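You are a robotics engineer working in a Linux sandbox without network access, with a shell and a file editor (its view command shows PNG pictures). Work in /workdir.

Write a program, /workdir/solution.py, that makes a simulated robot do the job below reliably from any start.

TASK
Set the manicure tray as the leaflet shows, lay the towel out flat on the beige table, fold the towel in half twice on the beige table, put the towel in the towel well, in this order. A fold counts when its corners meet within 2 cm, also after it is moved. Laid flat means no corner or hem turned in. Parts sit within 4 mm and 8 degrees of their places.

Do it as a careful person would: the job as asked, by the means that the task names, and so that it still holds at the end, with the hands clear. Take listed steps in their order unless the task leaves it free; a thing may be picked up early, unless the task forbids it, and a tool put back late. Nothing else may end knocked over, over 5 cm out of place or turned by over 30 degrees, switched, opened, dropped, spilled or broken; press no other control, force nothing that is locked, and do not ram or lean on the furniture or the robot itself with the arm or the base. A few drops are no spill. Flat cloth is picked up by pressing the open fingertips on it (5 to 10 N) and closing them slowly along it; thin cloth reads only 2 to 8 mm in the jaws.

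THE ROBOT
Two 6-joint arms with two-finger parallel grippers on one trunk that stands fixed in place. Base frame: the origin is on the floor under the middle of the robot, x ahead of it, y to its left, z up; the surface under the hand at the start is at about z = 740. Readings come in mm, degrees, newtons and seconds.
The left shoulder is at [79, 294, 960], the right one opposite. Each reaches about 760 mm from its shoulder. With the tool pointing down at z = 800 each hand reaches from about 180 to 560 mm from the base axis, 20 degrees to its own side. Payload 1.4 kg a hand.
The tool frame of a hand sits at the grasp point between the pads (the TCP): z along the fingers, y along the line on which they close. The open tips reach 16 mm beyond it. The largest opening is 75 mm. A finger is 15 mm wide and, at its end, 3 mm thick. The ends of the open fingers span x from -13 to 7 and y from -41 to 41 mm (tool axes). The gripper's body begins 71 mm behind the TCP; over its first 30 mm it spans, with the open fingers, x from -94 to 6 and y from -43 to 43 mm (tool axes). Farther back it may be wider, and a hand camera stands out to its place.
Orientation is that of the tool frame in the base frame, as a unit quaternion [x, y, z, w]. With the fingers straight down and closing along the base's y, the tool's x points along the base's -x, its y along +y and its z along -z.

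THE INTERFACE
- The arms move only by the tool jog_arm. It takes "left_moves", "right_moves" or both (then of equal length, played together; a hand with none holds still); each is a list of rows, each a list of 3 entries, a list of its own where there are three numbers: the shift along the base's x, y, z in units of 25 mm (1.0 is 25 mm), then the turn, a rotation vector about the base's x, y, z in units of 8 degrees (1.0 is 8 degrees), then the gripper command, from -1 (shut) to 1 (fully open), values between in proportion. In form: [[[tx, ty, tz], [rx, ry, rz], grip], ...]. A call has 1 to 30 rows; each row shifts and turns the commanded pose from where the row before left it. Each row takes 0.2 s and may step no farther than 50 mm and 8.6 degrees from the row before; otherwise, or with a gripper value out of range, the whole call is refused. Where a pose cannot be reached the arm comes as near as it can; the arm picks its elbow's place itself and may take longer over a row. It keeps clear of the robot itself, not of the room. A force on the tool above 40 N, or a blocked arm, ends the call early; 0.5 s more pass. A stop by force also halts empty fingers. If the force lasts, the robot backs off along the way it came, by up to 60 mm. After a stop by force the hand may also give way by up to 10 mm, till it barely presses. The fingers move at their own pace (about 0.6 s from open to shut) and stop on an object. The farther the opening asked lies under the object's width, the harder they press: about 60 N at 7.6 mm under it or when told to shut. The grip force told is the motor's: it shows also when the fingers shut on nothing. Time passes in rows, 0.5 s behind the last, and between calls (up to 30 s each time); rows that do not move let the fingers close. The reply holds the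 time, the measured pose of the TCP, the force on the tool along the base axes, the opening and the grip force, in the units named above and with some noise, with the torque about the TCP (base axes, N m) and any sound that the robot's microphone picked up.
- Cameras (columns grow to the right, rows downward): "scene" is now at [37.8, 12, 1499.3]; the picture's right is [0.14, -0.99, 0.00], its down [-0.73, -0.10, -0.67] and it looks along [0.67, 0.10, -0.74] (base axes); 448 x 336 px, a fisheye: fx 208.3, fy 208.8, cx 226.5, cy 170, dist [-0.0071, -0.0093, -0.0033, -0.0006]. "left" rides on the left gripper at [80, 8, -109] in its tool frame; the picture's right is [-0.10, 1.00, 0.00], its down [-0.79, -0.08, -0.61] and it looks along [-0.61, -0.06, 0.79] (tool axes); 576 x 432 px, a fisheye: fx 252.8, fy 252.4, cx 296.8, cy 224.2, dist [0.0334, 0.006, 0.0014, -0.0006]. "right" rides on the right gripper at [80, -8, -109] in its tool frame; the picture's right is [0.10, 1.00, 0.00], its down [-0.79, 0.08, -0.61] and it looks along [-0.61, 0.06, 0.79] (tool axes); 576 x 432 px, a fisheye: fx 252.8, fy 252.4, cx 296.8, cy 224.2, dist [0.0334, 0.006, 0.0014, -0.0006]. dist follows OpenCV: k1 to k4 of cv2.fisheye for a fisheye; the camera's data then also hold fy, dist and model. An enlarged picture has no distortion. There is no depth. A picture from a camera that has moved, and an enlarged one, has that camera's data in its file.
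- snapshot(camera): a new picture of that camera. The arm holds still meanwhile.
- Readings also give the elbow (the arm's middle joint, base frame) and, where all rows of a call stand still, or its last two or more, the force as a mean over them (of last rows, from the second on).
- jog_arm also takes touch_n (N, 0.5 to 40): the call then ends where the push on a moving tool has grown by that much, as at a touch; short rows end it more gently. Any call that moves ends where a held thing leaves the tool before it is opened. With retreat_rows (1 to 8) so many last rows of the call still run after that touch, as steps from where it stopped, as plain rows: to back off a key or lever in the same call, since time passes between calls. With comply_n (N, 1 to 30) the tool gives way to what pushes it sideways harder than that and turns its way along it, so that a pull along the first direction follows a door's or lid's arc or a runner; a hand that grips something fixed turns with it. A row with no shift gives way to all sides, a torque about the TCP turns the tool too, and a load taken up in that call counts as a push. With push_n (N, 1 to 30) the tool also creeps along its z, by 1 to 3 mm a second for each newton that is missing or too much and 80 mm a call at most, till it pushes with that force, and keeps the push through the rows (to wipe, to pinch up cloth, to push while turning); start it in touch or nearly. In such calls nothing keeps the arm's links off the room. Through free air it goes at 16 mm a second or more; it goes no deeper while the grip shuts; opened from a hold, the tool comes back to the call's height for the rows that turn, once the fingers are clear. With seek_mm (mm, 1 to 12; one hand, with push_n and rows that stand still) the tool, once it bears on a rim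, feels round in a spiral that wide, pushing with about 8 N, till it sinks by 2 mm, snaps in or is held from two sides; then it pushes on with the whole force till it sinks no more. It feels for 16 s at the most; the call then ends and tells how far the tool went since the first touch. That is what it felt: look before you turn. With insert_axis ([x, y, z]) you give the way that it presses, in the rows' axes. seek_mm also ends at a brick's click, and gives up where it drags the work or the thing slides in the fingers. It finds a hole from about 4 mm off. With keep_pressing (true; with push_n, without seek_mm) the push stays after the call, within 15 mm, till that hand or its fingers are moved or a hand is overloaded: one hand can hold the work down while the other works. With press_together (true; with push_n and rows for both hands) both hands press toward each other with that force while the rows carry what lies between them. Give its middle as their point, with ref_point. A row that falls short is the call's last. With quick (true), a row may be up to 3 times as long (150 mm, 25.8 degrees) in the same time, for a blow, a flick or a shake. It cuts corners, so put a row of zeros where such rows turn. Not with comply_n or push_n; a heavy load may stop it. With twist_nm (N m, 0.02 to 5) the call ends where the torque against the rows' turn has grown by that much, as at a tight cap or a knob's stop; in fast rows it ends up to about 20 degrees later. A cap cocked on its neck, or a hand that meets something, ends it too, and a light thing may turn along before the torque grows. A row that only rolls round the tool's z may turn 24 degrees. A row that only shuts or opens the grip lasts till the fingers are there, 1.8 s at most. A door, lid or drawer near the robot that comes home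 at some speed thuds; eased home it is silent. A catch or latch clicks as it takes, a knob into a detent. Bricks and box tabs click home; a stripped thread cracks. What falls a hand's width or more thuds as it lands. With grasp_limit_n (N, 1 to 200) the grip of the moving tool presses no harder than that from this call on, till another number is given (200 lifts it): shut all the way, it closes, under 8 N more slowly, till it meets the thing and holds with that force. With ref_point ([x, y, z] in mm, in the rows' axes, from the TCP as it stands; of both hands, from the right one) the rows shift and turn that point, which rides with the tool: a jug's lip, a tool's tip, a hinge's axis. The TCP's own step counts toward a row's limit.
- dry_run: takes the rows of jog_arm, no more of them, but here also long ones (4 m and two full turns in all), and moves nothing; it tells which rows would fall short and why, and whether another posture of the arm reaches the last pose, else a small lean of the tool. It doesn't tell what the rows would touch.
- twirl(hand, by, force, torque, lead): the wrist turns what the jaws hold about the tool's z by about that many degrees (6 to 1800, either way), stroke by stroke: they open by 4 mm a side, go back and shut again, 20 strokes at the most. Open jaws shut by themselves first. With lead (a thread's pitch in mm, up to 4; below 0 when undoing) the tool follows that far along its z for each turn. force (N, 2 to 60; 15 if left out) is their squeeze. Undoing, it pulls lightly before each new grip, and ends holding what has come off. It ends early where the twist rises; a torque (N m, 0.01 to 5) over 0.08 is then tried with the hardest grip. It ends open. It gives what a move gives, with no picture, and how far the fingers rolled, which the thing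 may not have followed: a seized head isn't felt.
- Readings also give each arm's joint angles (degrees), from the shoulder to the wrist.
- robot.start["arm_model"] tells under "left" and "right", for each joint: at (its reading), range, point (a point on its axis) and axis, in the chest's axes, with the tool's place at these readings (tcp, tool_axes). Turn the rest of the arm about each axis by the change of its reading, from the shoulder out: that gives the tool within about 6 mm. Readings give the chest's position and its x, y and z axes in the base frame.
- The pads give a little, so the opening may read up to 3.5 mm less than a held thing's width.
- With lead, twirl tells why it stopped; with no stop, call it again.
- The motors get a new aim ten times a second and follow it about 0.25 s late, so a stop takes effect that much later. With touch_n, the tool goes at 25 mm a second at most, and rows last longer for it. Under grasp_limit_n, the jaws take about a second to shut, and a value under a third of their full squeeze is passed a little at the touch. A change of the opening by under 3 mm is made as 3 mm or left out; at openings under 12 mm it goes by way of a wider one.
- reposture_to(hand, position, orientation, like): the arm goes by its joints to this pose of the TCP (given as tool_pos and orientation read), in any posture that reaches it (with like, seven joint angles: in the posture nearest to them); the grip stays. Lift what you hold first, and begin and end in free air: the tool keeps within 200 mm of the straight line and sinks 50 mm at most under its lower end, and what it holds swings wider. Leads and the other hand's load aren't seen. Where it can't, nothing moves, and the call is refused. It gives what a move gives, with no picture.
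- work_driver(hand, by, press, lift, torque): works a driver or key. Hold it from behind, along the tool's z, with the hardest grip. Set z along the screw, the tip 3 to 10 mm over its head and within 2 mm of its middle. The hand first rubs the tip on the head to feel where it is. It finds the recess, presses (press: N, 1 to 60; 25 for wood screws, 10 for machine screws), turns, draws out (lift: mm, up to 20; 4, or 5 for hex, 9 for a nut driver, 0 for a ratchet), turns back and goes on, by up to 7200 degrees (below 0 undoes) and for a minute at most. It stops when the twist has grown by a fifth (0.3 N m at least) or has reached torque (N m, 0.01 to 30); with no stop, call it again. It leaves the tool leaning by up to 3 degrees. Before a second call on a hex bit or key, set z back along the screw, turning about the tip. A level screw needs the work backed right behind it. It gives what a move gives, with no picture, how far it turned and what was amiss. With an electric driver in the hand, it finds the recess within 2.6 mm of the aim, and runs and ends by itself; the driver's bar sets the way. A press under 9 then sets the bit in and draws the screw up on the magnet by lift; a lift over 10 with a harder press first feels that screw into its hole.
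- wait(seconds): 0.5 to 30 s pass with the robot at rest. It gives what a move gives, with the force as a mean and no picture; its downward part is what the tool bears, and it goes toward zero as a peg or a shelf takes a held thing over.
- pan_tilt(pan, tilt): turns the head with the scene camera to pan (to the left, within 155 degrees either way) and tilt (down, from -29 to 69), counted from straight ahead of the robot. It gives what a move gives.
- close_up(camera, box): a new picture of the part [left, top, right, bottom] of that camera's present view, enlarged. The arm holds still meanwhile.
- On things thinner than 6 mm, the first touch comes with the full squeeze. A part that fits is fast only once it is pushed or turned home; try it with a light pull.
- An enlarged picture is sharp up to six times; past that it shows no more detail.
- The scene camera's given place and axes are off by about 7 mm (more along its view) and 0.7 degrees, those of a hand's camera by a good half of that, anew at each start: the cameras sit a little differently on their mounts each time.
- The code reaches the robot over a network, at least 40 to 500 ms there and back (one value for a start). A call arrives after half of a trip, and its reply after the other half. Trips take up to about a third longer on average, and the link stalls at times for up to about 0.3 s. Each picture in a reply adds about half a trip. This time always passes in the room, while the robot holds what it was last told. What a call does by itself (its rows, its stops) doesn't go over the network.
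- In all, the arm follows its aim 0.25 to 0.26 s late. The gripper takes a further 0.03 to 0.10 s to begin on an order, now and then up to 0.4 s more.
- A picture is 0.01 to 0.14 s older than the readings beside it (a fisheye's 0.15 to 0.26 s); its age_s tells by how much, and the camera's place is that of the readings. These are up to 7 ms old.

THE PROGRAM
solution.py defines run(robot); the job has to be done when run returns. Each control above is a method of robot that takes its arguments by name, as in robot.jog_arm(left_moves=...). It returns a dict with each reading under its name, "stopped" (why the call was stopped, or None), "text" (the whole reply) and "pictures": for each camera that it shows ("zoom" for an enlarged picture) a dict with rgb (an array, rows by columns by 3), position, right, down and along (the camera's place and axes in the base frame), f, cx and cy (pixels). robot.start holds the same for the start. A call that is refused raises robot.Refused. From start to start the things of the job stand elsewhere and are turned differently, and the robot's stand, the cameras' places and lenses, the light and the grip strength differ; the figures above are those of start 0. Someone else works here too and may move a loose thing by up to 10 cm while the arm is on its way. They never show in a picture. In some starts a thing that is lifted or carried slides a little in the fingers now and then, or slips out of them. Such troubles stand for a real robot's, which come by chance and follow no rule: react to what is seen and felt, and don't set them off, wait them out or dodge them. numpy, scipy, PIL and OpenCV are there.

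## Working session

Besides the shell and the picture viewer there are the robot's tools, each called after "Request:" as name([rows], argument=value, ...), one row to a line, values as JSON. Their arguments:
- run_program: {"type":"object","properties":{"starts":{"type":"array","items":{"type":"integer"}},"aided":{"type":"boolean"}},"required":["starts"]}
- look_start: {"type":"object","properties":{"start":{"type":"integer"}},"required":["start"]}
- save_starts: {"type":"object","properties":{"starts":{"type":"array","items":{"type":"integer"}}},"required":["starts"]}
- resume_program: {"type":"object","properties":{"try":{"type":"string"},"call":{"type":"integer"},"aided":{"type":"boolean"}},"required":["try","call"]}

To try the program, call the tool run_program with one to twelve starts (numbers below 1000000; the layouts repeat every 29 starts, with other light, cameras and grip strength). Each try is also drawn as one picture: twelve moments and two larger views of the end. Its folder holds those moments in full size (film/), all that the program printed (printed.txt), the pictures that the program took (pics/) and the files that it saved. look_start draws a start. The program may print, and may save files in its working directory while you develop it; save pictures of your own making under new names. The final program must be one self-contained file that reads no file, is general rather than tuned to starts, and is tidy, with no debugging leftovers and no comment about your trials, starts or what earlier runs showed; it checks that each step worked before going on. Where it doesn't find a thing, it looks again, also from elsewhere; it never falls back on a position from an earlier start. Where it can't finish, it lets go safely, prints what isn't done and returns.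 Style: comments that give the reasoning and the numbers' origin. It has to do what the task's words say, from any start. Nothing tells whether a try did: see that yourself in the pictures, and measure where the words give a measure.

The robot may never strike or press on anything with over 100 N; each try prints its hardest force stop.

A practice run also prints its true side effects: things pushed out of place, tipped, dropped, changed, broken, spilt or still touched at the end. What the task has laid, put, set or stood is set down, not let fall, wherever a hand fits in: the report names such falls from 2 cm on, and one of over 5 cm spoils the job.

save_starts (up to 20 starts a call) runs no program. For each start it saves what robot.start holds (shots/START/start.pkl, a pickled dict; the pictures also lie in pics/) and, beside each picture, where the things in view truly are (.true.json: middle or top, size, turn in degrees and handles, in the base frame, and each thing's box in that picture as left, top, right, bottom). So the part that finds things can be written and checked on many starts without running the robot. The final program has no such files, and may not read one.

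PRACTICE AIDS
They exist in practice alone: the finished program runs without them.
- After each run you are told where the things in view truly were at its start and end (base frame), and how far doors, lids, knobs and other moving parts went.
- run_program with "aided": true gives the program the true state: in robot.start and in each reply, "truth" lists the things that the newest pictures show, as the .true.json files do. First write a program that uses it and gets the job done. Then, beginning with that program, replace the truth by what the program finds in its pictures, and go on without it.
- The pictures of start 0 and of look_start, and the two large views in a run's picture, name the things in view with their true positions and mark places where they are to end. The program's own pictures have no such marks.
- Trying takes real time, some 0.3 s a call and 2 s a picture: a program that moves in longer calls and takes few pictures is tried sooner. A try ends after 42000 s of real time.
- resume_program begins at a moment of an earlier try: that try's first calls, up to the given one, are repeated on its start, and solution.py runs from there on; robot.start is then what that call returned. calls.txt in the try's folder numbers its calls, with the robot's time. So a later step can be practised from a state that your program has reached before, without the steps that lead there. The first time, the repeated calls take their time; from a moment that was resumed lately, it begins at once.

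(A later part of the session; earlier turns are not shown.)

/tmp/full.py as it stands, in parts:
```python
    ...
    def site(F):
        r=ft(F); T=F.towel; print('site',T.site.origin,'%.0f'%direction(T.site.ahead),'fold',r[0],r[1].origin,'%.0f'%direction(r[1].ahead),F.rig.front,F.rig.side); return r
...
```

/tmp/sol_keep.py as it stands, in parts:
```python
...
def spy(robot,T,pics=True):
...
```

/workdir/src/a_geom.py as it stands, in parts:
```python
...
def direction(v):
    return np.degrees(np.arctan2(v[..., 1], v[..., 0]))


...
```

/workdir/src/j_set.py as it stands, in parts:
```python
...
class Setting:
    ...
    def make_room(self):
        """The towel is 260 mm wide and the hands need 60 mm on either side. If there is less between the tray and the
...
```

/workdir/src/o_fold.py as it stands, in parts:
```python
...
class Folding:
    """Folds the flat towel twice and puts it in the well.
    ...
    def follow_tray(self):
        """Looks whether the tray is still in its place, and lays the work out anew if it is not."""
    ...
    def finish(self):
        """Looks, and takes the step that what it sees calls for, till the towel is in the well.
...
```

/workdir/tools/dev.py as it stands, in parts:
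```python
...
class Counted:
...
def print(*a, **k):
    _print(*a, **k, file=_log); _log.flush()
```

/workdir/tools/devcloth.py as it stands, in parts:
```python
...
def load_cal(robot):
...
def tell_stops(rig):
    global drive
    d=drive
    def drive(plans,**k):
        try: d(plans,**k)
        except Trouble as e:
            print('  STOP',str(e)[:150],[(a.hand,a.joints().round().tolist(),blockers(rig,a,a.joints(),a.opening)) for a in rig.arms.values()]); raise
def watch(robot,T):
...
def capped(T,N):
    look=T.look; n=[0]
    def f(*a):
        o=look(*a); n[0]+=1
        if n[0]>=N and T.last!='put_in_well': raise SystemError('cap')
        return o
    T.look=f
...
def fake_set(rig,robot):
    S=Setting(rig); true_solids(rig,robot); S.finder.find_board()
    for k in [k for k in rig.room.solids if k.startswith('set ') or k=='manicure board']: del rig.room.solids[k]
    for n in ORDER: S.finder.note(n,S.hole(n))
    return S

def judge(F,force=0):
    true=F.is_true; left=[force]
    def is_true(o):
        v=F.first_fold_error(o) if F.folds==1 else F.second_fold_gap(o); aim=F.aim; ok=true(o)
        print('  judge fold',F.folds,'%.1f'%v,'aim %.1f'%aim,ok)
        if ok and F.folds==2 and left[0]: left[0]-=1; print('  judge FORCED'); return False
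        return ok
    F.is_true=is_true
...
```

```bash
cd /workdir && cat src/n_towel.py
```

```text
TOWEL_LONG, TOWEL_SHORT = 332.0, 260.0
DEPTH, INSET = 40.0, 15.0                       # a corner is pinned this far behind its hem and from its side
HANG = TOWEL_LONG - DEPTH
TAUT = 4.0                                      # the hands carry a hem this much farther apart than they took it
LEFT_SHOULDER, HEAD, RIGHT_SHOULDER = np.array([[60.0, 300.0], [40.0, 0.0], [60.0, -300.0]])


class Outline:
    """The towel's outline on the table, in mm, with its pointed places."""

    def __init__(self, points):
        self.points = points                    # 1 mm apart, anticlockwise
        self.area = abs(cv2.contourArea(points.astype(np.float32)))
        self.middle = points.mean(0)
        self.heading = 0.0                      # about which way the towel is known to point

    def angles(self, span):
        """The inner angle at each point between the points span mm before and after it."""
        back, on = np.roll(self.points, span, 0) - self.points, np.roll(self.points, -span, 0) - self.points
        return np.degrees(np.arctan2(on[:, 0] * back[:, 1] - on[:, 1] * back[:, 0], (on * back).sum(1))) % 360

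    def tips(self):
        sharp = self.angles(6) + self.angles(10) + self.angles(18)
        least = sharp == ndimage.minimum_filter1d(sharp, 41, mode="wrap")
        return [Tip(self, k) for k in np.nonzero(least & (self.angles(10) < 140))[0]]

    def end(self, way):
        """The tip that lies farthest that way; a sharp one may lie 30 mm short of a blunt one."""
        return max(self.tips() + [Tip(self, (self.points @ way).argmax())], key=lambda tip: tip.xy @ way + 30 * (tip.angle < 110))

    def nearest(self, xy):
        return np.linalg.norm(self.points - xy, axis=1).argmin()

    def edge_hold(self, k):
        """A hold on a straight side, where one layer lies or two."""
        inward = left_of(unit(self.points[(k + 25) % len(self.points)] - self.points[k - 25]))
        return self.points[k] + DEPTH * inward, inward, DEPTH + 14, 1.5, 20

    def stretch(self, first, last):
        """The points from one index on to another."""
        return self.points[np.arange(first, first + (last - first) % len(self.points) + 1) % len(self.points)]

    def bow(self, first, last):
        """How far the outline from one tip on to another strays from the straight line."""
        return np.abs((self.stretch(first.index, last.index) - first.xy) @ left_of(unit(last.xy - first.xy))).max()

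    def rectangle(self):
        """Middle, the axis nearest to the heading, and the sizes along and across it."""
        middle, sizes, turn = cv2.minAreaRect(self.points.astype(np.float32))
        swap = abs(wrap(turn - self.heading, 180)) > 45
        return np.array(middle), rz(self.heading + wrap(turn - self.heading, 90))[:2, 0], np.array(sizes[::-1] if swap else sizes)

    def sides(self):
        """Like rectangle, for a folded towel: the axis is square to the crease at the far side, and the left and
        right sides are as they run in the near half, since the tube at a crease stands 15 mm high and seems to jut out."""
        middle, ahead, (length, width) = self.rectangle()
        u, v = ((self.points - middle) @ np.c_[ahead, left_of(ahead)]).T
        crease = (u > length / 4) & (np.abs(v) < width / 2 - 25)
        ahead = unit(ahead - np.polyfit(v[crease], u[crease], 1)[0] * left_of(ahead))
        u, v = ((self.points - middle) @ np.c_[ahead, left_of(ahead)]).T
        left, right = (np.median(v[(np.abs(u + length / 4 - 8) < length / 4 - 8) & (v * side > 40)]) for side in (1, -1))
        return middle + (left + right) / 2 * left_of(ahead), ahead, np.array([length, left - right])


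class Tip:
    """A pointed place on an outline. It is crisp if two straight hems meet there squarely."""

    def __init__(self, outline, index):
        self.index, self.xy = index, outline.points[index]
        before, after = outline.stretch(index - 45, index - 8), outline.stretch(index + 8, index + 45)
        self.inward = unit(unit(before[20] - self.xy) + unit(after[-21] - self.xy))
        if self.inward @ left_of(after[0] - before[-1]) < 0:
            self.inward = -self.inward
        self.hems = ways = unit(before[:10].mean(0) - before[-10:].mean(0)), unit(after[-10:].mean(0) - after[:10].mean(0))
        self.angle = math.degrees(math.acos(np.clip(ways[0] @ ways[1], -1, 1)))
        blunt = max(abs((self.xy - side.mean(0)) @ left_of(way)) for side, way in zip((before, after), ways))
        self.crisp = bool(abs(self.angle - 90) < 17 and blunt < 5)

    def square_up(self, outline):
        """Takes a curled or blunt tip for a right angle whose second side lies true."""
        side = unit(outline.stretch(self.index + 60, self.index + 80).mean(0) - outline.stretch(self.index + 20, self.index + 40).mean(0))
        self.hems, self.inward, self.crisp = (left_of(side), side), unit(left_of(side) + side), True
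        self.xy = (outline.stretch(self.index - 40, self.index + 40) @ np.transpose(self.hems)).min(0) @ self.hems

    def holds(self):
        """Holds that close across the tip, where it is wider than the open jaws."""
        return [(mm, self.xy + mm * self.inward, left_of(self.inward), 46.0, 0, 90) for mm in (32, 50)]


class Hem:
    """Two corners, in the outline's order, by which the hands can hang the towel up, and the ways to hold each.

    A hold is (inset from the end, place, inward, opening, layers, give). The best ones sweep one layer up from
    the hem of a corner that lies square; the others close on a point near the tip, from any side. Unless the
    corners are opposite ones, the weave runs at 45 degrees to a tip; held otherwise, the towel's side curls in."""

    def __init__(self, first, last, opposite=False):
        self.length = np.linalg.norm(last.xy - first.xy)
        along = (last.xy - first.xy) / self.length
        self.inward, self.ends = left_of(along), []
        for tip, way, (own_way, own_inward) in ((first, along, first.hems[::-1]), (last, -along, last.hems)):
            square = [(mm, tip.xy + DEPTH * own_inward + mm * own_way, own_inward, DEPTH + 14, 1, 30) for mm in (INSET, 30, 48)]
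            weave = self.inward if opposite else unit(tip.inward + (way @ along) * left_of(tip.inward))
            self.ends.append(square * int(tip.crisp and own_way @ way > 0.3) + [(0.7 * hold[0], hold[1], weave, *hold[3:]) for hold in tip.holds()])
        # The right hand takes the end that is nearer to it.
        self.sense = 1 if np.linalg.norm(first.xy - RIGHT_SHOULDER) > np.linalg.norm(last.xy - RIGHT_SHOULDER) else -1
        self.ends = self.ends[::-self.sense]
        self.holds = self.across = self.beside = None
        self.skim = 0.0


def begun_hem(outline):
    """The hem that runs to the left from a heap's nearest corner.

    It is followed for 183 mm, well short of its other corner, where the next hem lies
    beneath. As it may be turned under there, two layers are taken."""
    corner = outline.end(np.array([-1.0, 0.0]))
    before = np.linalg.norm(outline.stretch(corner.index + 1, corner.index)[::-1] - corner.xy, axis=1)
    end = Tip(outline, (corner.index - (before > min(183, before.max() - 5)).argmax()) % len(before))
    if not corner.crisp:
        corner.square_up(outline)
    hem = Hem(end, corner)
    hem.ends[int(hem.sense > 0)] = [(TOWEL_SHORT - 1.08 * hem.length, end.xy + 30 * hem.inward, hem.inward, 58.0, 2, 30)]
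    return hem


def hems_from(outline, corner):
    """The hems from a known corner to the crisp tips that point at it, the shortest first."""
    tips = [tip for tip in outline.tips() if tip.crisp and 190 < np.linalg.norm(tip.xy - corner.xy) < TOWEL_LONG + 20
            and max(way @ unit(corner.xy - tip.xy) for way in tip.hems) > 0.8]
    hems = [Hem(tip, corner) if tip.inward @ left_of(corner.xy - tip.xy) > 0 else Hem(corner, tip) for tip in tips]
    return sorted(hems, key=lambda hem: hem.length)


def part_hems(outline):
    """The short hems that face the robot from a crisp corner, the longest first.

    Where one bends off before its other corner, or that is hard to get at, up to 120 mm of it may hang loose."""
    hems, bends = [], outline.angles(15) < 148
    for corner in [tip for tip in outline.tips() if tip.crisp]:
        hems += [hem for hem in hems_from(outline, corner) if hem.length < TOWEL_SHORT - 28]
        for way in (1, -1):
            run = (corner.index + way * np.arange(TOWEL_SHORT + 15, dtype=int)) % len(bends)
            shows = 40 + bends[run[40:]].argmax()
            hem = Hem(*(corner, Tip(outline, run[shows]))[::way])
            spans = [mm for mm in (shows - 15, shows - 45, shows - 75) if 140 <= mm <= TOWEL_SHORT - INSET]
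            hem.ends[int(hem.sense != way)] = [(TOWEL_SHORT - mm, outline.points[run[mm]] + DEPTH * hem.inward, hem.inward, DEPTH + 14, 1, 30)
                                               for mm in spans]
            hems += [hem] * bool(spans)
    return sorted((hem for hem in hems if hem.inward[0] > 0.7), key=lambda hem: -hem.length)


def whole_hems(outline):
    """The short hems that show from corner to corner, the nearest first. A wavy one is up to 28 mm shorter."""
    tips = [tip for tip in outline.tips() if tip.crisp]
    hems = [Hem(a, b) for a in tips for b in tips if -28 < np.linalg.norm(a.xy - b.xy) - TOWEL_SHORT < 22
            and outline.bow(a, b) < 22 and a.hems[1] @ unit(b.xy - a.xy) > 0.85 and b.hems[0] @ unit(a.xy - b.xy) > 0.85]
    return sorted(hems, key=lambda hem: -hem.inward[0])


class Site:
    """A place for the flat towel: its near right corner, and the ways along and across it."""

    def __init__(self, origin, ahead):
        self.origin, self.ahead, self.left = np.array(origin), np.array(ahead), left_of(ahead)

    def at(self, along, across):
        return self.origin + along * self.ahead + across * self.left

    def reach(self, radius):
        """How far along the right hem the right hand gets, within this radius of its shoulder."""
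        d = self.at(0, INSET) - RIGHT_SHOULDER
        return math.sqrt(max(radius ** 2 - (d @ self.left) ** 2, 0.0)) - d @ self.ahead


def sites(rig, length):
    """Sites between the tray and the wall with their costs, the best first.

    They are turned so that the right hand reaches along all of one: it gets 740 mm from its
    shoulder in the air, and 650 mm on the table."""
    x, y, turn = combinations(np.arange(230, 365, 10.0), np.arange(0, 340, 8.0), np.arange(-20, 11, 5.0))
    axes, origin = rz(turn), np.c_[x, y, np.full(len(x), CLOTH_Z)]

    def place(along, across):
        return origin + along * axes[..., 0] + across * axes[..., 1]

    border = np.array([place(u, 0) for u in range(0, length + 1, 30)] + [place(u, v) for u in (0, length) for v in range(0, 261, 52)])
    things = np.min([solid.distance(border) for name, solid in rig.room.solids.items() if name != "wall"], (0, 1))
    front, wall = border[..., 0].min(0) - rig.front, rig.side - border[..., 1].max(0)
    short = [(740 - np.linalg.norm(place(length, INSET)[:, :2] - RIGHT_SHOULDER, axis=1), 1.0), (things - 30, 0.4), (front - 28, 0.5),
             (630 - np.linalg.norm(place(DEPTH, INSET)[:, :2] - RIGHT_SHOULDER, axis=1), 2.0), (wall - 50, np.where(x < rig.front + 215, 1.0, 0.3)),
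             (things - 10, 20.0), (front - 12, 5.0), (wall - 10, 5.0), (x - 245, 0.3), (-turn, 0.5 * (length > TOWEL_LONG))]
    cost = 0.3 * np.abs(turn) + 0.05 * x + 0.01 * y - sum(weight * np.minimum(room, 0) for room, weight in short)
    return [(cost[k], Site(origin[k, :2], axes[k, :2, 0])) for k in np.argsort(cost)[:200]]


class Towel:
    def __init__(self, rig):
        self.rig, self.hands = rig, ClothHands(rig)
        self.left, self.right = rig.arms["left"], rig.arms["right"]
        self.site = self.patch = self.plan = None

    def choose_site(self):
        """A site at which both hands can take the near corners, even if these land 15 mm off."""
        best = np.inf, None
        for cost, site in sites(self.rig, 360):
            for arm, across in ((self.right, INSET), (self.left, TOWEL_SHORT - INSET)):
                for along, off in ((DEPTH - 15, -8), (DEPTH + 15, 15)):
                    ways = cost < best[0] and self.hands.pinches(arm, site.at(along, across + off), site.ahead, DEPTH + 14, 1, 30)
                    cost += 0.1 * ways[0].cost if ways else 40
            best = min(best, (cost, site), key=lambda choice: choice[0])
        return best[1]

    @staticmethod
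    def purple(rgb, table):
        c = log_colour(rgb) - table
        return np.minimum(c[..., 2] - c[..., 1], 3 * (c[..., 0] - c[..., 1]) + 0.3)

    def look(self):
        self.rig.rest_both()
        return self.rig.look_round(self.see)

    def rough_plan(self):
        return Plan(self.rig.overview(), (100, -700), (950, 640), CLOTH_Z, 4.0)

    def see(self):
        rig, plan = self.rig, self.rough_plan()
        self.patch = self.purple(plan.rgb, rig.table_colour()) > 0.25
        rough = self.outline(plan, rig.table_colour()).points
        low, high = rough.min(0) - 25, rough.max(0) + 25
        view = rig.close_view(np.array([[x, y, CLOTH_Z] for x in (low[0], high[0]) for y in (low[1], high[1])]), 0)
        self.plan = Plan(view, low, high, CLOTH_Z - 1, 0.7)
        return self.outline(self.plan, rig.table_colour())

    def still_there(self):
        """Raises if over 15 square cm of purple now show more than 16 mm from where it was seen."""
        now = self.purple(self.rough_plan().rgb, self.rig.table_colour()) > 0.4
        if (ndimage.binary_opening(now, iterations=2) & ~ndimage.binary_dilation(self.patch, iterations=4)).sum() > 95:
            raise Trouble("the towel has been moved")

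    def outline(self, plan, table):
        """The outline of the largest purple patch, drawn half way between its colour and the table's."""
        score = cv2.GaussianBlur(self.purple(plan.rgb, table) * plan.seen, (0, 0), 0.8)
        level = 0.5 * np.median(score[score > 0.3]) if (score > 0.3).any() else 1.0
        rings = cv2.findContours((score > level).astype(np.uint8), cv2.RETR_EXTERNAL, cv2.CHAIN_APPROX_NONE)[0]
        ring = max(rings, key=cv2.contourArea, default=None)
        if ring is None or cv2.contourArea(ring) * plan.mm ** 2 < 2000:
            raise Trouble("the towel is not in view")
        ring = ring[:, 0] if cv2.contourArea(ring, oriented=True) > 0 else ring[::-1, 0]
        ring = ndimage.gaussian_filter1d(plan.to_mm(ring), 1.2, axis=0, mode="wrap")
        along = np.r_[0, np.cumsum(np.linalg.norm(np.diff(np.vstack([ring, ring[:1]]), axis=0), axis=1))]
        return Outline(np.array([np.interp(np.arange(0, along[-1]), along[:-1], c, period=along[-1]) for c in ring.T]).T)

    def set_back(self, outline, corner, along, outward):
        """How far the top layer's edge lies behind the outermost one, beside a corner of the folded towel.

        Its shadow ends in the innermost rise of light; with none in sight, the edges are flush."""
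        u, v = ((outline.points - corner) @ np.c_[along, outward]).T
< truncated lines 261-268 >
...(corner - HEAD) @ outward / 750 - 1.7

    def is_flat(self, outline):
        sizes = np.sort(outline.rectangle()[2])
        return (sum(tip.crisp for tip in outline.tips()) == 4 and outline.area > 0.92 * sizes.prod()
                and outline.area > 0.955 * TOWEL_LONG * TOWEL_SHORT and outline.points[:, 0].min() > self.rig.front + 5)

    def plan_hem(self, hem, site=None):
        """Picks a hold for each hand such that both fit at once; tells whether there is such a pair."""
        site, hands = site or self.site, self.hands
        goals = [(site.at(DEPTH + 15, across), hem.sense * site.ahead) for across in (INSET, TOWEL_SHORT - INSET)]
        best = np.inf
        for right_inset, *right in hem.ends[0]:
            # The best pinch at each pitch: the steeper ones leave the left hand more room.
            for pinch in list({way.pitch: way for way in hands.pinches(self.right, *right, goals[0], (), hem.skim)[::-1]}.values())[::-1]:
                joints = [self.right.inverse(*pose) for pose in (pinch.hover(), pinch.pose(10.0))]
                centres, radii = arm_shapes(self.right, joints, pinch.opening)
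                shapes = [(centres[:, k], radii + 3) for k in (0, 1)]
                for left_inset, *left in hem.ends[1]:
                    # Each mm of cloth that hangs beyond a hand counts like one of crowding.
                    cost = pinch.cost + 2 * (right_inset + left_inset) + 60 * ((not right[3]) + (not left[3]))
                    ways = hands.pinches(self.left, *left, goals[1], shapes, hem.skim) if cost + 8 < best else []
                    if ways and cost + ways[0].cost < best:
                        best, hem.beside = cost + ways[0].cost, shapes
                        hem.holds = {self.right: (*right, goals[0]), self.left: (*left, goals[1])}
                        hem.across = {self.right: right_inset, self.left: TOWEL_SHORT + TAUT - left_inset}
        return best < np.inf

    def take_hem(self, hem):
        self.hands.take(self.left, *hem.holds[self.left], hem.beside, self.still_there, hem.skim)
        self.hands.take(self.right, *hem.holds[self.right], check=self.still_there, skim=hem.skim)
        self.hands.carry({arm: [self.hands.holding(arm) + 60 * UP] for arm in hem.holds}, 22)

    def carry_hem(self, hem, way, step, level=0, still=2, site=None):
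        """Both hands take the held hem through points given as (along the site, height)."""
        site = site or self.site
        ways = {arm: np.array([at(site.at(along, hem.across[arm]), TABLE_Z + height)
                               for along, height in way]) for arm in (self.right, self.left)}
        # High up, the left hand has to pass the window sill.
        high = (ways[self.left][:, 2] > 900) & (ways[self.left][:, 0] < self.rig.front + 290)
        ways[self.left][high, 1] = np.minimum(ways[self.left][high, 1], self.rig.side - 66)
        self.hands.carry(ways, step, {arm: hem.sense * site.ahead for arm in ways}, level, still)

    def lay_down(self, hem, hang, overrun=110.0):
        """Lays what hangs from both hands toward the robot, dragging it a little to smooth it.

        If the right hand cannot begin far enough out, they end up to overrun mm nearer, or a pleat would stay."""
        far = min(hang + 95, self.site.reach(738))
        end = DEPTH + 2 - np.clip(hang + 63 - far, 0, overrun)
        self.carry_hem(hem, [(far / 2, HANG + 55), (far, hang + 40)], 24, still=4)
        self.carry_hem(hem, [(far - 5, hang + 10), (far - 150, hang - 55), (end + 58, 70), (end, DROP)], 16, 1)
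        self.hands.settle()
        self.hands.let_go({self.right: -self.site.ahead, self.left: -self.site.ahead})

    def lay_flat(self, hem):
        self.take_hem(hem)
        self.lay_down(hem, HANG)

    def lay_across(self, hem):
        """Hangs the towel from any two corners and lays it down: then a hem runs ahead from the right one."""
        self.take_hem(hem)
        span = np.linalg.norm(self.hands.holding(self.left) - self.hands.holding(self.right))
        hem.across = {self.right: 25.0, self.left: min(35 + span, max(self.rig.side - 60 - self.site.origin[1], 245))}
        self.lay_down(hem, 265.0, 0.0)

    def turn_over(self, hem):
        """Hangs the towel from a short hem and lays it away from the robot: the free hem comes to lie near.

        The way falls slowly at first, so that the free hem trails and is not overrun."""
        self.take_hem(hem)
        self.carry_hem(hem, [(40, HANG + 60), (-20, HANG + 60)], 24, still=4)
        far, end = min(HANG + 20, self.site.reach(730)), min(HANG + 20, self.site.reach(675))
        self.carry_hem(hem, [(-10, HANG + 25), (180, HANG - 50), (far, max(60, HANG + 60 - far)), (end, 16)], 16, 1)
        self.hands.let_go({self.right: self.site.ahead, self.left: self.site.ahead}, 40.0)

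    def pull(self, hold, way, turn):
        """The left hand drags the towel along the table by one hold, and turns with it."""
        arm, inward = self.left, rz(turn)[:2, :2] @ hold[1]
        self.hands.take(arm, *hold, check=self.still_there)
        start = self.hands.holding(arm)[:2]
        self.hands.carry({arm: [at(start + 15 * unit(way), TABLE_Z + 22), at(start + way, TABLE_Z + DROP)]}, 14, {arm: inward}, 1)
        self.hands.let_go({arm: -inward * (hold[3] > 0)})

    def crowding(self, points, room, front):
        """By how many mm these points (any number of sets) lack so much room to things, and to the table's front."""
        rig, raised = self.rig, np.concatenate([points, np.full_like(points[..., :1], CLOTH_Z)], -1)
        things = np.min([solid.distance(raised) for solid in rig.room.solids.values()], 0)
        return np.maximum(np.maximum(room - things, rig.front + front - points[..., 0]), 0).max(-1)

    def out_of_reach(self, ends):
        """Roughly by how many mm two hands fail to get at these pairs of points."""
        ends = np.stack([ends, ends[..., ::-1, :]])
        right, left = ends[..., 0, :], ends[..., 1, :]
        lacks = [np.linalg.norm(right - RIGHT_SHOULDER, axis=-1) - 590, np.linalg.norm(left - LEFT_SHOULDER, axis=-1) - 560,
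                 255 - np.linalg.norm(left - LEFT_SHOULDER, axis=-1), 285 - ends[..., 0].min(-1),
                 2 * (np.abs(wrap(direction(left - right) - 65)) - 45)]
        return (np.maximum(lacks, 0).sum(0) + 2.5 * self.crowding(ends, 60, 55)).min(0)

    def plan_shift(self, outline, hem):
        """The pull that brings the hem best within reach of both hands, or None.

        The towel slides as one sheet, and the point that trails is its centre of percussion."""
        ends = np.array([end[0][1] for end in hem.ends])
        gyration = np.mean(np.sum((outline.points - outline.middle) ** 2, 1)) / 2
        holds = [hold[1:] for end in hem.ends for hold in end[:2]]
        holds += [outline.edge_hold(k) for k in np.nonzero(outline.angles(45) > 160)[0][::35]]
        holds = [(hold, outline.middle - r * gyration / (r @ r)) for hold in holds for r in [hold[0] - outline.middle]]
        askew, length = combinations(np.arange(-60, 61, 10.0), np.arange(30, 201, 15.0))
        best = self.out_of_reach(ends) + 2 * self.crowding(outline.points[::20], 15, 15) - 5, None
        for hold, trailing in holds:
            lever = hold[0] - trailing
            ways = length[:, None] * (rz(askew)[:, :2, :2] @ unit(lever))
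            turns = askew - 2 * np.degrees(np.arctan(np.tan(np.radians(askew / 2)) * np.exp(-length / np.linalg.norm(lever))))
            moved = (hold[0] + ways)[:, None] + (np.vstack([ends, hold[0], outline.points[::20]]) - hold[0]) @ rz(-turns)[:, :2, :2]
            cost = (self.out_of_reach(moved[:, :2]) + self.crowding(moved[:, 2:3], 60, 45) + 2 * self.crowding(moved[:, 3:], 15, 15)
                    + np.maximum(np.linalg.norm(moved[:, 2] - LEFT_SHOULDER, axis=1) - 600, 0) + 0.06 * length + 0.1 * np.abs(askew))
            k = cost.argmin()
            ways_in = cost[k] < best[0] and self.hands.pinches(self.left, *hold)
            if ways_in and cost[k] + 0.1 * ways_in[0].cost < best[0]:
                best = cost[k] + 0.1 * ways_in[0].cost, (hold, ways[k], turns[k])
        return best[1]

    def shift(self, *pull):
        self.pull(*pull)

    def plan_smooth(self, outline):
        """A pull by one short hem: away from the robot if the towel lies near, else back to the site."""
        middle, ahead, (length, _) = outline.rectangle()
        short = self.site.at(length / 2 + 35, TOWEL_SHORT / 2) - middle
        way = short if short @ ahead < -45 else ahead * np.clip(2 * (TOWEL_LONG - length) + 60, 70, 115)
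        return outline.edge_hold(outline.nearest(middle + ahead * np.sign(way @ ahead) * length / 2)), way, 0.0

    def smooth(self, *pull):
        """Drags a towel that is nearly flat: pleats, waves and rolled hems behind the hand run out."""
        self.pull(*pull)

    def draw_out(self, hold, skim=0.0):
        """Hangs the towel from one point and lays it toward the robot. What hung lowest, and now trails, is a corner.

        The hanging cone is stiff and slants by up to 170 mm the way it lay, so the hand turns it to point ahead."""
        arm, site = self.left, self.site
        far, turned = site.at(min(400, 690 - site.origin[0]), 150), {arm: site.left}
        self.hands.take(arm, *hold, (site.at(200, 100), site.left), check=self.still_there, skim=skim)
        start = self.hands.holding(arm)
        # From the tray it goes sideways first, so that it does not sweep over the parts.
        way = [at(site.at(100, 150), TABLE_Z + 420)] * self.hands.on_tray + [at(far, TABLE_Z + 420)]
        self.hands.carry({arm: [start + 60 * UP, at(0.7 * start + 0.3 * way[0], TABLE_Z + 340)] + way}, 26, turned, still=4)
        way = [at(far - 90 * site.ahead, TABLE_Z + 290), at(site.at(105, 65), TABLE_Z + 80), at(site.at(55, 50), TABLE_Z + 22)]
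        self.hands.carry({arm: way}, 20, turned)
        self.hands.let_go({arm: -site.ahead}, 40.0, 12.0)

    def draw_corner(self, hold, skim=0.0):
        """The same by a corner, so that the opposite corner trails."""
        self.draw_out(hold, skim)

    def next_step(self, outline, done, folded):
        """What the towel's outline allows next, and with what; done are the steps so far, None for a failed one.

        A pinch on a heap takes all the layers under it, so only tips are pinched, and each step bares those for the
        next: any tip, a corner, two opposite corners, the corners of a long hem, of a short one, and of the other short one."""
        last, ahead = done[-1] if done else None, self.site.ahead
        hung = [step for step in done if step not in (None, self.shift, self.smooth)]
        if (hung[-1:] == [self.lay_flat] and self.lay_flat in done[-2:] and not self.is_flat(outline)
                and outline.area > max(0.6 * TOWEL_LONG * TOWEL_SHORT, 0.8 * outline.rectangle()[2].prod())):
            pull = self.plan_smooth(outline)
            if last != self.smooth or pull[1] @ ahead < 0:
                return self.smooth, pull
        hems = whole_hems(outline) * (done[-2:] != [None] * 2 and not folded)
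        for hem in hems:
            if self.plan_hem(hem):
                if hem.sense > 0 and all(hold[3] for hold in hem.holds.values()) and (hung[-2:] != [self.lay_flat] * 2 or self.is_flat(outline)):
                    return self.lay_flat, (hem,)
                if done[-3:] != [self.turn_over] * 3:
                    return self.turn_over, (hem,)
        # Only after these steps, and in the heap as it is found, is the near hem known to be a short one.
        if (hung[-1:] in ([], [self.turn_over], [self.lay_flat]) and hung[-3:] != [self.turn_over] * 3 and done[-2:] != [None] * 2
                and outline.area > 0.5 * TOWEL_LONG * TOWEL_SHORT):
            for hem in part_hems(outline):
                if self.plan_hem(hem):
                    return self.turn_over, (hem,)
        pull = hems and outline.area > 0.5 * TOWEL_LONG * TOWEL_SHORT and done[-3:] != [self.shift] * 3 and self.plan_shift(outline, hems[0])
        if pull:
            return self.shift, pull
        if not folded and len(done) < 3 and set(done) <= {None, self.shift}:
            hem = begun_hem(outline)
            if self.plan_hem(hem):
                return self.turn_over, (hem,)
            # The corner is out of the right hand's reach, or lies on the tray: it trails when the hem is drawn away.
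            corner, hold, goal = hem.ends[0][-1][1], hem.ends[1][0][1:], self.site.at(130, 225)
            if self.hands.pinches(self.left, *hold):
                return self.shift, (hold, goal - hold[0], wrap(direction(goal - corner) - direction(hold[0] - corner)))
        if last in (self.draw_corner, self.lay_across) and done[-3:] != [self.lay_across] * 3:
            corner = outline.end(-ahead - 0.7 * self.site.left)
            hems = hems_from(outline, corner)
            for hem in hems + [Hem(corner, outline.end(ahead), last == self.draw_corner)]:
                if hem.length > 190 and self.plan_hem(hem):
                    # Bowed, a long hem still spans 285 mm.
                    return self.turn_over if hem in hems and hem.length < 274 else self.lay_across, (hem,)
        tips = sorted(outline.tips(), key=lambda tip: -np.linalg.norm(tip.xy - outline.middle))
        corners = [outline.end(ahead)] * (last in (self.draw_out, self.draw_corner)) + [tip for tip in tips if tip.crisp] * (not folded)
        choices = [(step, hold) for step, some in ((self.draw_corner, corners), (self.draw_out, tips)) for tip in some
                   for hold in [hold[1:] for hold in tip.holds() if self.hands.pinches(self.left, *hold[1:])][:1]]
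        choices.append((self.draw_out, (outline.middle, self.site.left, 60.0, 0, 90)))
        # After each failed step the next hold is tried.
        failed = len(done) - max((k + 1 for k, step in enumerate(done) if step), default=0)
        step, hold = choices[failed % len(choices)]
        return step, (hold,)

    def put_down(self):
        """After a mishap: lowers what is still held on to the table, and lets go."""
        for arm in list(self.hands.held):
            if arm.opening < EMPTY:
                self.hands.let_go({arm: np.zeros(2)}, 40.0)
        held = list(self.hands.held)
        if held and max(self.hands.holding(arm)[2] for arm in held) > TABLE_Z + 80:
            if len(held) == 2:
                self.hands.let_go({held.pop(held.index(self.right)): np.zeros(2)}, 40.0)
            arm, end = held[0], self.site.at(60, 90 if held[0] is self.left else 30)
            self.rig.go_rest("right" if arm is self.left else "left")
            height = self.hands.holding(arm)[2] - TABLE_Z
            far = end + self.site.ahead * min(height, 200)
            self.hands.carry({arm: [at(far, TABLE_Z + max(height, 60)), at(end, TABLE_Z + 20)]}, 20)
        if held:
            self.hands.let_go({arm: np.zeros(2) for arm in held}, 40.0)
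```

```bash
cd /workdir && cat tools/devcloth.py; echo ------; cat exp26.py; echo -----; cat exp30.py; echo ----; cat exp36r.py; cat sm.sh; cat tools/endgap.py
```

```text
def show(robot,rig,tag,zoom=True):
    rig.overview(); t=robot.truth['towel']; c=np.array(t['own_corners'])
    if zoom:
        m=np.array(t['centre'],float); rig.close_view(m+np.array([[-200,-200,0],[200,200,0],[-200,200,0],[200,-200,0]]))
    print(tag,'call',robot.n,'t',robot.t,c.astype(int).tolist(),'open',t['lies_open'],'top',t['top_z'],'sides',np.linalg.norm(c-np.roll(c,-1,0),axis=1).astype(int))
    return np.array([mine(rig,robot,p) for p in c])
def mine(rig,robot,p):
    t=robot.truth['manicure tray']; return rz(rig.tray[2]-t['yaw'])@(np.array(p,float)-[t['centre'][0],t['centre'][1],0])+[rig.tray[0],rig.tray[1],0]
def P(*a): return np.array(a,float)
def pinch(a,xy,R,opening=38,force=5,z=757):
    g=np.r_[xy[:2],z+40]; g0=opening/37.5-1
    a.through([(g+[0,0,50],R),(g,R)],grip=g0); a.settle(g,R,mm=2,tries=2)
    a.through([(np.r_[g[:2],z],R)],step=8,still=1)
    base=a.q+a.lag; d=a.pressing([0,0,-force])
    a._send([base+d*.5,base+d,base+d]+[base+d]*10,[g0]*3+list(np.linspace(g0,-1,8))+[-1,-1]); print('pinch',a.pose()[0],a.force,a.opening)
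def load_cal(robot):
    rig=Rig(robot)
    for l,r,fix,head,tray in CALS:
        if np.linalg.norm(np.r_[l,r]-np.r_[robot.start['left_tool_pos'],robot.start['right_tool_pos']])<3:
            for a,f in zip(rig.arms.values(),fix): a.set_fix(np.array(f))
            rig.head_fix=tuple(np.array(h) for h in head); robot.pan_tilt(pan=0,tilt=60)
            rig.rest_both()
            rig.overview(); rig.set_tray(np.array(tray)); rig.find_table(); return rig
    rig.calibrate(); checkpoint(robot,'cal',rig)
    pickle.dump((robot.start['left_tool_pos'],robot.start['right_tool_pos'],[a.fix for a in rig.arms.values()],rig.head_fix,rig.tray),open('cal.pkl','wb'))
    return rig
_n=[0]
def seen(robot,T,tag,o=None):
    o=o or T.look(); t=robot.truth['towel']; c=np.array([mine(T.rig,robot,p) for p in t['own_corners']])
    print(tag,'call',robot.n,'t',int(robot.t),c.astype(int).tolist(),'open',t['lies_open'],'top',t['top_z'],'sides',np.linalg.norm(c-np.roll(c,-1,0),axis=1).astype(int),'area',int(o.area/100),'rect',o.rectangle()[2].round())
    D=spatial.distance.pdist(c[:,:2])
    if 'fold' in tag or 'well' in tag: n=o.rectangle()[1]; print('   GAPS',D.round(),((c-c[c[:,2].argmin()])[:,:2]@np.c_[n,left_of(n)]).round().astype(int).tolist(),c[:,2].astype(int))
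    im=T.plan.rgb.copy(); px=lambda p: tuple(T.plan.to_px(p).round().astype(int).tolist())
    for t in o.tips(): cv2.line(im,px(t.xy-4*t.inward),px(t.xy-16*t.inward),(0,255,0) if t.crisp else (255,255,0),2)
    for k,p in enumerate(c): cv2.circle(im,px(p),3+3*k,(255,0,0),1)
    im=np.ascontiguousarray(im.transpose(1,0,2)[::-1,::-1]); im=cv2.resize(im,None,fx=.7,fy=.7,interpolation=cv2.INTER_AREA); cv2.putText(im,tag,(3,14),0,.5,(255,255,255),1)
    _n[0]+=1; cv2.imwrite('t%02d.png'%_n[0],im[...,::-1]); pickle.dump((T.plan.rgb,T.plan.low,o.points,c),open('t%02d.pkl'%_n[0],'wb'))
    return o,c
def corners(robot,rig): return np.array([mine(rig,robot,p) for p in robot.truth['towel']['own_corners']])
def rescue(T,e):
    print(' TROUBLE',e)
    for a in (T.left,T.right):
        p,R=a.pose()
        if p[2]<1150:
            a.jaws(40)
            try: a.through([(p+40*UP,R)])
            except Trouble: pass
def true_solids(rig,robot):
    for n,t in robot.truth.items():
        if n in ('manicure tray','towel','beige table','towel well') or 'centre' not in t: continue
        c=mine(rig,robot,t['centre']); s=np.array(t['size'])/2
        if t.get('tilt',0)>5: s[:]=s.max()
        rig.room.solids[n]=Solid(c,rz(t['yaw']),s)
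    R,p=tray_pose(rig.tray)
    for n,h in dict(lotion=99,cleanser=84,block=85,file=110,cup=42,jar=44,pot=36,pusher=112).items():
        x,y,r,_=HOLES[n]; rig.room.solids['set '+n]=Solid(p+R@[x,y,6+h/2],R,[r+2,r+2,h/2],True)
def film(rig,tag):
    v=rig.overview(); im=cv2.resize(v.rgb[90:336,60:300],None,fx=1.5,fy=1.5,interpolation=cv2.INTER_CUBIC); cv2.putText(im,tag,(3,14),0,.5,(255,255,255),1)
    _n[0]+=1; cv2.imwrite('t%02d.png'%_n[0],im[...,::-1])
def fences(a,b): m=at((a[:2]+b[:2])/2,0); return (m,unit(at(a[:2]-b[:2],0))),(m,unit(at(b[:2]-a[:2],0)))
def handpic(a,tag,size=60):
    v=a.look(); p,R=a.pose(); z=a.look_closely(v,p+R[:,2]*14+np.array([[size,0,0],[-size,0,0],[0,size,0],[0,-size,0]]),0)
    im=cv2.resize(z.rgb,(380,380),interpolation=cv2.INTER_AREA); cv2.putText(im,tag,(3,14),0,.5,(255,255,255),1)
    _n[0]+=1; cv2.imwrite('t%02d.png'%_n[0],im[...,::-1])

def spy(robot,T,pics=True):
    look=T.look; H=T.hands; pinch=H.pinch; k=[0]
    def look2(*a):
        o=look(*a); seen(robot,T,str(getattr(T,'last',None)),o); k[0]+=1; checkpoint(robot,'%d'%robot.n,T.rig); return o
    def pinch2(a,p,*args):
        w=pinch(a,p,*args); print(' pinch',a.hand,p.xy,'L',p.layers,'op',p.opening,'cost %.0f yaw %.0f tilt %.0f'%(p.cost,direction(p.R[:,1])-90,math.degrees(math.acos(min(1,-p.R[2,2])))),'->',w)
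        if pics and p.layers: handpic(a,'%s L%d %.1f'%(a.hand,p.layers,w))
        return w
    T.look=look2; H.pinch=pinch2
def blockers(rig,arm,q,op=50,lim=45):
    C,r=arm_shapes(arm,[q],op); c=C[0,0]; out={n:(round((s.distance(c)-r).min()),int((s.distance(c)-r).argmin())) for n,s in list(rig.room.solids.items())+[('body%d'%k,b) for k,b in enumerate(rig.room.body)] if (s.distance(c)-r).min()<lim}
    g=gaps_between((C,r),rig.room.other_arm(arm))[0]
    if g<lim: out['arm']=round(g)
    return out
def tell_stops(rig):
    global drive
    d=drive
    def drive(plans,**k):
        try: d(plans,**k)
        except Trouble as e:
            print('  STOP',str(e)[:150],[(a.hand,a.joints().round().tolist(),blockers(rig,a,a.joints(),a.opening)) for a in rig.arms.values()]); raise
def watch(robot,T):
    H=T.hands; let_go=H.let_go; carry=H.carry; last={}
    def carry2(ways,*a,**k):
        carry(ways,*a,**k)
        inward=a[1] if len(a)>1 else None
        for arm,w in ways.items():
            R=arm.pose()[1]; W=H.held[arm].turned(inward[arm]) if inward else R
            last[arm]='%s miss %s slant %.0f yaw %.0f'%(arm.hand[0],(H.holding(arm)-w[-1]).round().astype(int).tolist(),math.degrees(math.acos(min(1,R[2]@W[2]))),wrap(direction(R[:,1])-direction(W[:,1])))
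    def let2(ways,*a,**k):
        if getattr(T,'last','') in ('first_fold','second_fold','put_in_well','lay_flat'):
            T.rig.overview(); print('  let',[last.get(x) for x in ways],[H.holding(x)[:2].round().astype(int).tolist() for x in ways],corners(robot,T.rig).round().astype(int).tolist())
        let_go(ways,*a,**k)
    H.carry=carry2; H.let_go=let2
def capped(T,N):
    look=T.look; n=[0]
    def f(*a):
        o=look(*a); n[0]+=1
        if n[0]>=N and T.last!='put_in_well': raise SystemError('cap')
        return o
    T.look=f
def slide(T,xy,vec,force,top=7,opening=40):
    a=T.left; R=tool_R(wrap(direction(vec),180),0); p=at(xy,TABLE_Z+TIP+top)
    T.rig.room.travel(a,a.inverse(p+45*UP,R),opening); a.through([(p+12*UP,R)],step=12); a.settle(p+12*UP,R,mm=1.5,tries=2)
    way=a.commands(a.solve(line([a.pose(),(p,R)],4.0))); push=a.pressing([0,0,-force])
    drive({a:(way+[way[-1]+push*k for k in (.5,1,1)],[a.grip]*(len(way)+3))}); p0=a.pose()[0]; f0=a.force; aim=np.zeros(2); log=[]
    for _ in range(4):
        miss=vec-(a.pose()[0]-p0)[:2]
        if np.linalg.norm(miss)<1.5: break
        way=a.commands(a.solve(line([(p+at(aim,0),R),(p+at(aim+miss,0),R)],3.0)),a.inverse(p+at(aim,0),R)); aim=aim+miss
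        drive({a:([q+push for q in way+way[-1:]*2],[a.grip]*(len(way)+2))}); log.append((a.pose()[0]-p0).round(1).tolist())
    here=a.pose()[0]; a.through([(here+10*UP,R),(here+45*UP,R)],step=5)
    print(' slide',xy,vec,force,'z %.1f'%(p0[2]-TABLE_Z-TIP),f0,log)
NAMES=dict(cleanser='cleanser bottle',lotion='hand lotion bottle',file='salon file',block='shine block',jar='cuticle cream jar',cup='soaking cup',pusher='cuticle pusher',pot='dappen pot')
def pack(s): return dict(view=s.view.__dict__,table=s.table,doubt=s.doubt,fingers=s.fingers and (s.fingers[0].__dict__,s.fingers[1].astype(np.uint8)))
def pose_of(t): return t and (t.p,t.R,t.quality)
def record(robot,S,keep=True):
    F=S.finder; rig=S.rig; n=[0]; cur={}
    def dump(tag,**d):
        n[0]+=1
        if keep: pickle.dump(dict(d,solids={k:v.__dict__ for k,v in rig.room.solids.items()},tray=rig.tray,front=rig.front,side=rig.side,truth=dict(robot.truth)),open('r%03d_%s.pkl'%(n[0],tag),'wb'))
    def wrap_(o,name,f):
        g=getattr(o,name); setattr(o,name,lambda *a,**k: f(g,*a,**k))
    def vs(name,p):
        t=robot.truth[NAMES[name]]; return '%s tilt %.0f/%d q %.2f'%((p.middle-mine(rig,robot,t['centre'])).round().astype(int).tolist(),p.tilt,t['tilt'],p.quality) if p else None
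    def search(g,name,sights,low,high):
        p=g(name,sights,low,high)
        if cur.get('sights') is not sights: cur['sights']=sights; dump('survey',sights=[pack(s) for s in sights],low=low,high=high)
        t=robot.truth[NAMES[name]]
        if n[0]>1 or not p or p.quality<.4 or abs(p.tilt-t['tilt'])>5 or np.linalg.norm(p.middle-mine(rig,robot,t['centre']))>9: print(' found',name,vs(name,p))
        return p
    wrap_(F,'search',search)
    def closer(g,*a): cur['close']=g(*a); return cur['close']
    wrap_(F,'closer',closer)
    def look_again(g,arm,name,s):
        before=F.parts[name]; p=None
        try: p=g(arm,name,s); return p
        finally:
            dump('pick_'+name,sight=pack(cur['close']),guess=pose_of(before),found=pose_of(p),tool=arm.pose())
            print('  look',p and '%s tilt %.0f q %.2f'%(p.middle-before.middle,p.tilt,p.quality))
    wrap_(S,'look_again',look_again)
    def pick(g,name,m):
        cur['name']=name; z=m.part.R.T@m.pose[1]
        print(name,'t %d call %d'%(robot.t,robot.n),m.arm.hand,'cost %.0f lean %.0f width %.0f/%.0f'%(m.cost,math.degrees(math.atan2(-z[2,0],-z[2,2])),m.width,m.opening),'STOP%d'%m.goal.tilt if np.linalg.norm(m.goal.p-S.hole(name).p)>1 else ''); return g(name,m)
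    wrap_(S,'pick',pick)
    for a in rig.arms.values():
        def jaws(g,o,*x,**k):
            w=g(o,*x,**k)
            if o==0 and 'name' in cur and k.get('grasp_limit_n',0)<30: print('  grip',w)
            return w
        wrap_(a,'jaws',jaws)
    def see_held(g,arm):
        before=S.held; s=g(arm); h=S.held; dump('held_'+cur['name'],sight=pack(cur['close']),guess=pose_of(before),found=pose_of(h),tool=arm.pose(),opening=arm.opening,filled=S.filled()); turn=np.degrees(rotvec(h.R@before.R.T))
        if h is before or np.linalg.norm(h.p-before.p)>2.5 or np.linalg.norm(turn)>3: print('  held op %.1f'%arm.opening,'foot',h.p-before.p,'turn',turn,'SAME' if h is before else '')
        return s
    wrap_(S,'see_held',see_held)
    def see_tray(g,sight,name):
        fit=fit_tray(sight.view,rig.tray,S.filled()+[name],near=True); R,p=sight.view.R@fit.R,sight.view.p+sight.view.R@fit.t; d=S.hole(name,(R,p)).p-S.hole(name).p
        if fit.count<100 or fit.share<.55 or np.linalg.norm(d)>3: print('  tray n %d share %.2f'%(fit.count,fit.share),d)
        return g(sight,name)
    wrap_(S,'see_tray',see_tray)
    def lower(g,arm,p,R):
        ok=g(arm,p,R); print('  lower','P'*ok[1],arm.pose()[0]-p); return ok
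    wrap_(S,'lower',lower)
    def footed(g,part,sights):
        p=g(part,sights); name=[n for n in SHAPES if SHAPES[n] is part.shape][0]
        if name=='file' or p.quality<.3:
            dump('set_'+name,sight=pack(sights[0]),guess=pose_of(part),found=pose_of(p)); t=robot.truth[NAMES[name]]
            print('   true',name,(mine(rig,robot,t['centre'])-S.hole(name).middle).round(1),t['tilt'])
        return p
    wrap_(F,'footed',footed)
def report(robot,S):
    S.rig.rest_both(); S.rig.overview(); S.rig.close_view(S.rig.tray_corners(),12); out=[]
    for n in ORDER:
        t=robot.truth[NAMES[n]]; d=mine(S.rig,robot,t['centre'])-S.hole(n).middle
        if np.linalg.norm(d)>3.5 or t['tilt']>5: out.append((n,d.round().tolist(),t['tilt']))
    print('PARTS t %d'%robot.t,'OK' if not out else out)
def fake_set(rig,robot):
    S=Setting(rig); true_solids(rig,robot); S.finder.find_board()
    for k in [k for k in rig.room.solids if k.startswith('set ') or k=='manicure board']: del rig.room.solids[k]
    for n in ORDER: S.finder.note(n,S.hole(n))
    return S

def judge(F,force=0):
    true=F.is_true; left=[force]
    def is_true(o):
        v=F.first_fold_error(o) if F.folds==1 else F.second_fold_gap(o); aim=F.aim; ok=true(o)
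        print('  judge fold',F.folds,'%.1f'%v,'aim %.1f'%aim,ok)
        if ok and F.folds==2 and left[0]: left[0]-=1; print('  judge FORCED'); return False
        return ok
    F.is_true=is_true
_choose=Folding.choose
def _choose2(F,*a):
    r=_choose(F,*a); F.towel.last=r and r[0].__name__; return r
Folding.choose=_choose2
------
def run(robot):
    robot=Counted(robot); rig=load_cal(robot); tell_stops(rig); S=fake_set(rig,robot)
    try:
        S.make_room(); F=Folding(S); T=F.towel; F.follow_tray(); spy(robot,T,False); watch(robot,T)
        print('site',T.site.origin,'%.0f'%direction(T.site.ahead),'fold',F.side,F.site.origin,'%.0f'%direction(F.site.ahead),rig.front,rig.side); capped(T,10)
        F.finish(); print('DONE')
    except (Trouble,SystemError) as e: print('TROUBLE',e)
    except Exception:
        import traceback; print('EXC',traceback.format_exc()[-700:])
-----
def run(robot):
    # the real run(), with logging
    robot=Counted(robot); G=globals(); box={}
    cal=Rig.calibrate; si=Setting.__init__; fi=Folding.__init__; ft=Folding.choose_site
    def calibrate(rig): cal(rig); tell_stops(rig); print('calibrated t %d'%robot.t)
    def s_init(S,rig): si(S,rig); record(robot,S,False); box['S']=S
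    def f_init(F,S):
        report(robot,S); fi(F,S); T=F.towel; spy(robot,T,False); watch(robot,T); capped(T,CAP); judge(F); box['T']=T
    def site(F):
        r=ft(F); T=F.towel; print('site',T.site.origin,'%.0f'%direction(T.site.ahead),'fold',r[0],r[1].origin,'%.0f'%direction(r[1].ahead),F.rig.front,F.rig.side); return r
    Rig.calibrate=calibrate; Setting.__init__=s_init; Folding.__init__=f_init; Folding.choose_site=site
    try: main(robot)
    except SystemError: print('CAP')
    except Exception:
        import traceback; print('EXC',traceback.format_exc()[-900:])
    if 'S' in box: report(robot,box['S'])
CAP=26
----
def run(robot):
    robot=Counted(robot); rig=restore(robot); tell_stops(rig); rig.overview(); S=fake_set(rig,robot); F=Folding(S); T=F.towel; F.follow_tray(); spy(robot,T,False)
    try: shuttle(robot,F,[('Pp',move,dict(pin=True)),('Sp',move,dict(pin=False))],True)
    except Exception:
        import traceback; print('EXC',traceback.format_exc()[-900:])
#!/bin/bash
# one-line summaries of a batch
cd /workdir; b=${1:-$(ls runs | tail -1 | cut -c1-3)}; date
for d in $(ls -d runs/${b}_* | sort -t t -k3 -n); do s=${d#*start}; echo "== $s (L$((s%29))): $(grep -E ' call [0-9]+ t [0-9]+ \[\[' $d/log.txt | awk '{printf "%s ", $1}')"
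grep -E 'PARTS|^Tray|STOP |EXC|CAP|^Towel|^Stopped|^Done|^Not done|DONE|TROUBLE' $d/log.txt | cut -c1-110 | tr '\n' '|'; echo
python3 - $d <<'P'
import sys,re
L=open(sys.argv[1]+'/log.txt').read().split('\n'); o=[]
for a,b in zip(L,L[1:]):
    if b.startswith('   GAPS'):
        g=sorted(map(float,re.search(r'\[(.*?)\]',b).group(1).split())); o.append('%s %d'%(a.split()[0][:6],g[1] if a.startswith('first') else g[-1]))
print('   gaps',*o)
P
done
import sys,numpy as np
from scipy.spatial.distance import pdist
C={226:[[570,-185,761],[581,-183,753],[570,-187,749],[563,-184,766]],227:[[421,-100,762],[416,-103,753],[402,-104,749],[403,-104,771]],228:[[461,-31,753],[465,-19,760],[458,-26,767],[458,-42,749]],229:[[454,-89,762],[454,-89,755],[448,-91,749],[439,-92,769]],230:[[427,175,749],[413,194,766],[413,201,759],[424,195,749]],231:[[280,-175,754],[284,-188,763],[300,-181,770],[277,-170,749]],232:[[304,-75,762],[300,-70,757],[311,-76,749],[309,-72,772]],233:[[387,-135,761],[391,-135,753],[377,-139,749],[377,-136,769]],234:[[304,-205,755],[292,-201,751],[288,-183,759],[316,-202,749]],235:[[374,-118,752],[376,-135,759],[382,-133,768],[384,-123,749]],236:[[358,-15,766],[355,-24,749],[358,-8,753],[347,-7,757]],237:[[348,-64,761],[349,-58,750],[352,-45,749],[353,-55,770]]}
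for k,c in C.items(): c=np.array(c,float); print(k,'horizontal %.0f  3d %.0f'%(pdist(c[:,:2]).max(),pdist(c).max()))
```

```bash
cd /workdir && sed -n 22,42p src/b_cam.py; cat /tmp/ed.py; cat > exp38.py <<'E'
def run(robot):
    robot=Counted(robot); rig=load_cal(robot); tell_stops(rig); S=fake_set(rig,robot)
    try:
        S.make_room(); F=Folding(S); T=F.towel; F.follow_tray(); spy(robot,T,False); watch(robot,T); judge(F)
        true=F.is_true; left=[1]
        def is_true(o):
            ok=true(o)
            if ok and F.hands.on_tray and left[0]: left[0]=0; print('  FORCED'); return False
            if F.hands.on_tray: left[0]=0
            return ok
        F.is_true=is_true
        print('site',T.site.origin,'%.0f'%direction(T.site.ahead),'fold',F.side,F.site.origin,'%.0f'%direction(F.site.ahead),rig.front,rig.side); capped(T,13)
        print('DONE',F.finish())
    except (Trouble,SystemError) as e: print('TROUBLE',e)
    except Exception:
        import traceback; print('EXC',traceback.format_exc()[-700:])
E
nproc; free -g | head -2; df -h /workdir | tail -1
```

```text
            return X[..., :2] / np.maximum(X[..., 2:], 1e-3) * self.f + self.c
        r = np.hypot(X[..., 0], X[..., 1]) + 1e-9
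        theta = np.minimum(np.arctan2(r, X[..., 2]), 1.6)
        return X[..., :2] * (self._bend(theta) / r)[..., None] * self.f + self.c

    def project(self, P):
        return self.pixels((np.asarray(P, float) - self.p) @ self.R)

    def own_rays(self, px):
        m = (np.asarray(px, float) - self.c) / self.f
        r = np.linalg.norm(m, axis=-1, keepdims=True) + 1e-9
        theta = np.arctan(r) if self.dist is None else r.copy()
        if self.dist is not None:
            for _ in range(8):
                theta = np.minimum(theta + r - self._bend(theta), 1.6)
        return np.concatenate([m / r * np.sin(theta), np.cos(theta)], -1)

    def inside(self, px, border=2):
        h, w = self.rgb.shape[:2]
        return ((px[..., 0] >= border) & (px[..., 0] <= w - 1 - border)
                & (px[..., 1] >= border) & (px[..., 1] <= h - 1 - border))
def sub(f,a,b,n=1):
    s=open(f).read(); assert a in s,(f,a[:60]); open(f,'w').write(s.replace(a,b) if n==0 else s.replace(a,b,n))
def cut(f,a,b,new):
    s=open(f).read(); i=s.index(a); j=s.index(b,i) if b else len(s); open(f,'w').write(s[:i]+new+s[j:])
2
               total        used        free      shared  buff/cache   available
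Mem:               3           0           3           0           0           3
/dev/vda        252G   14G   68G  17% /
```

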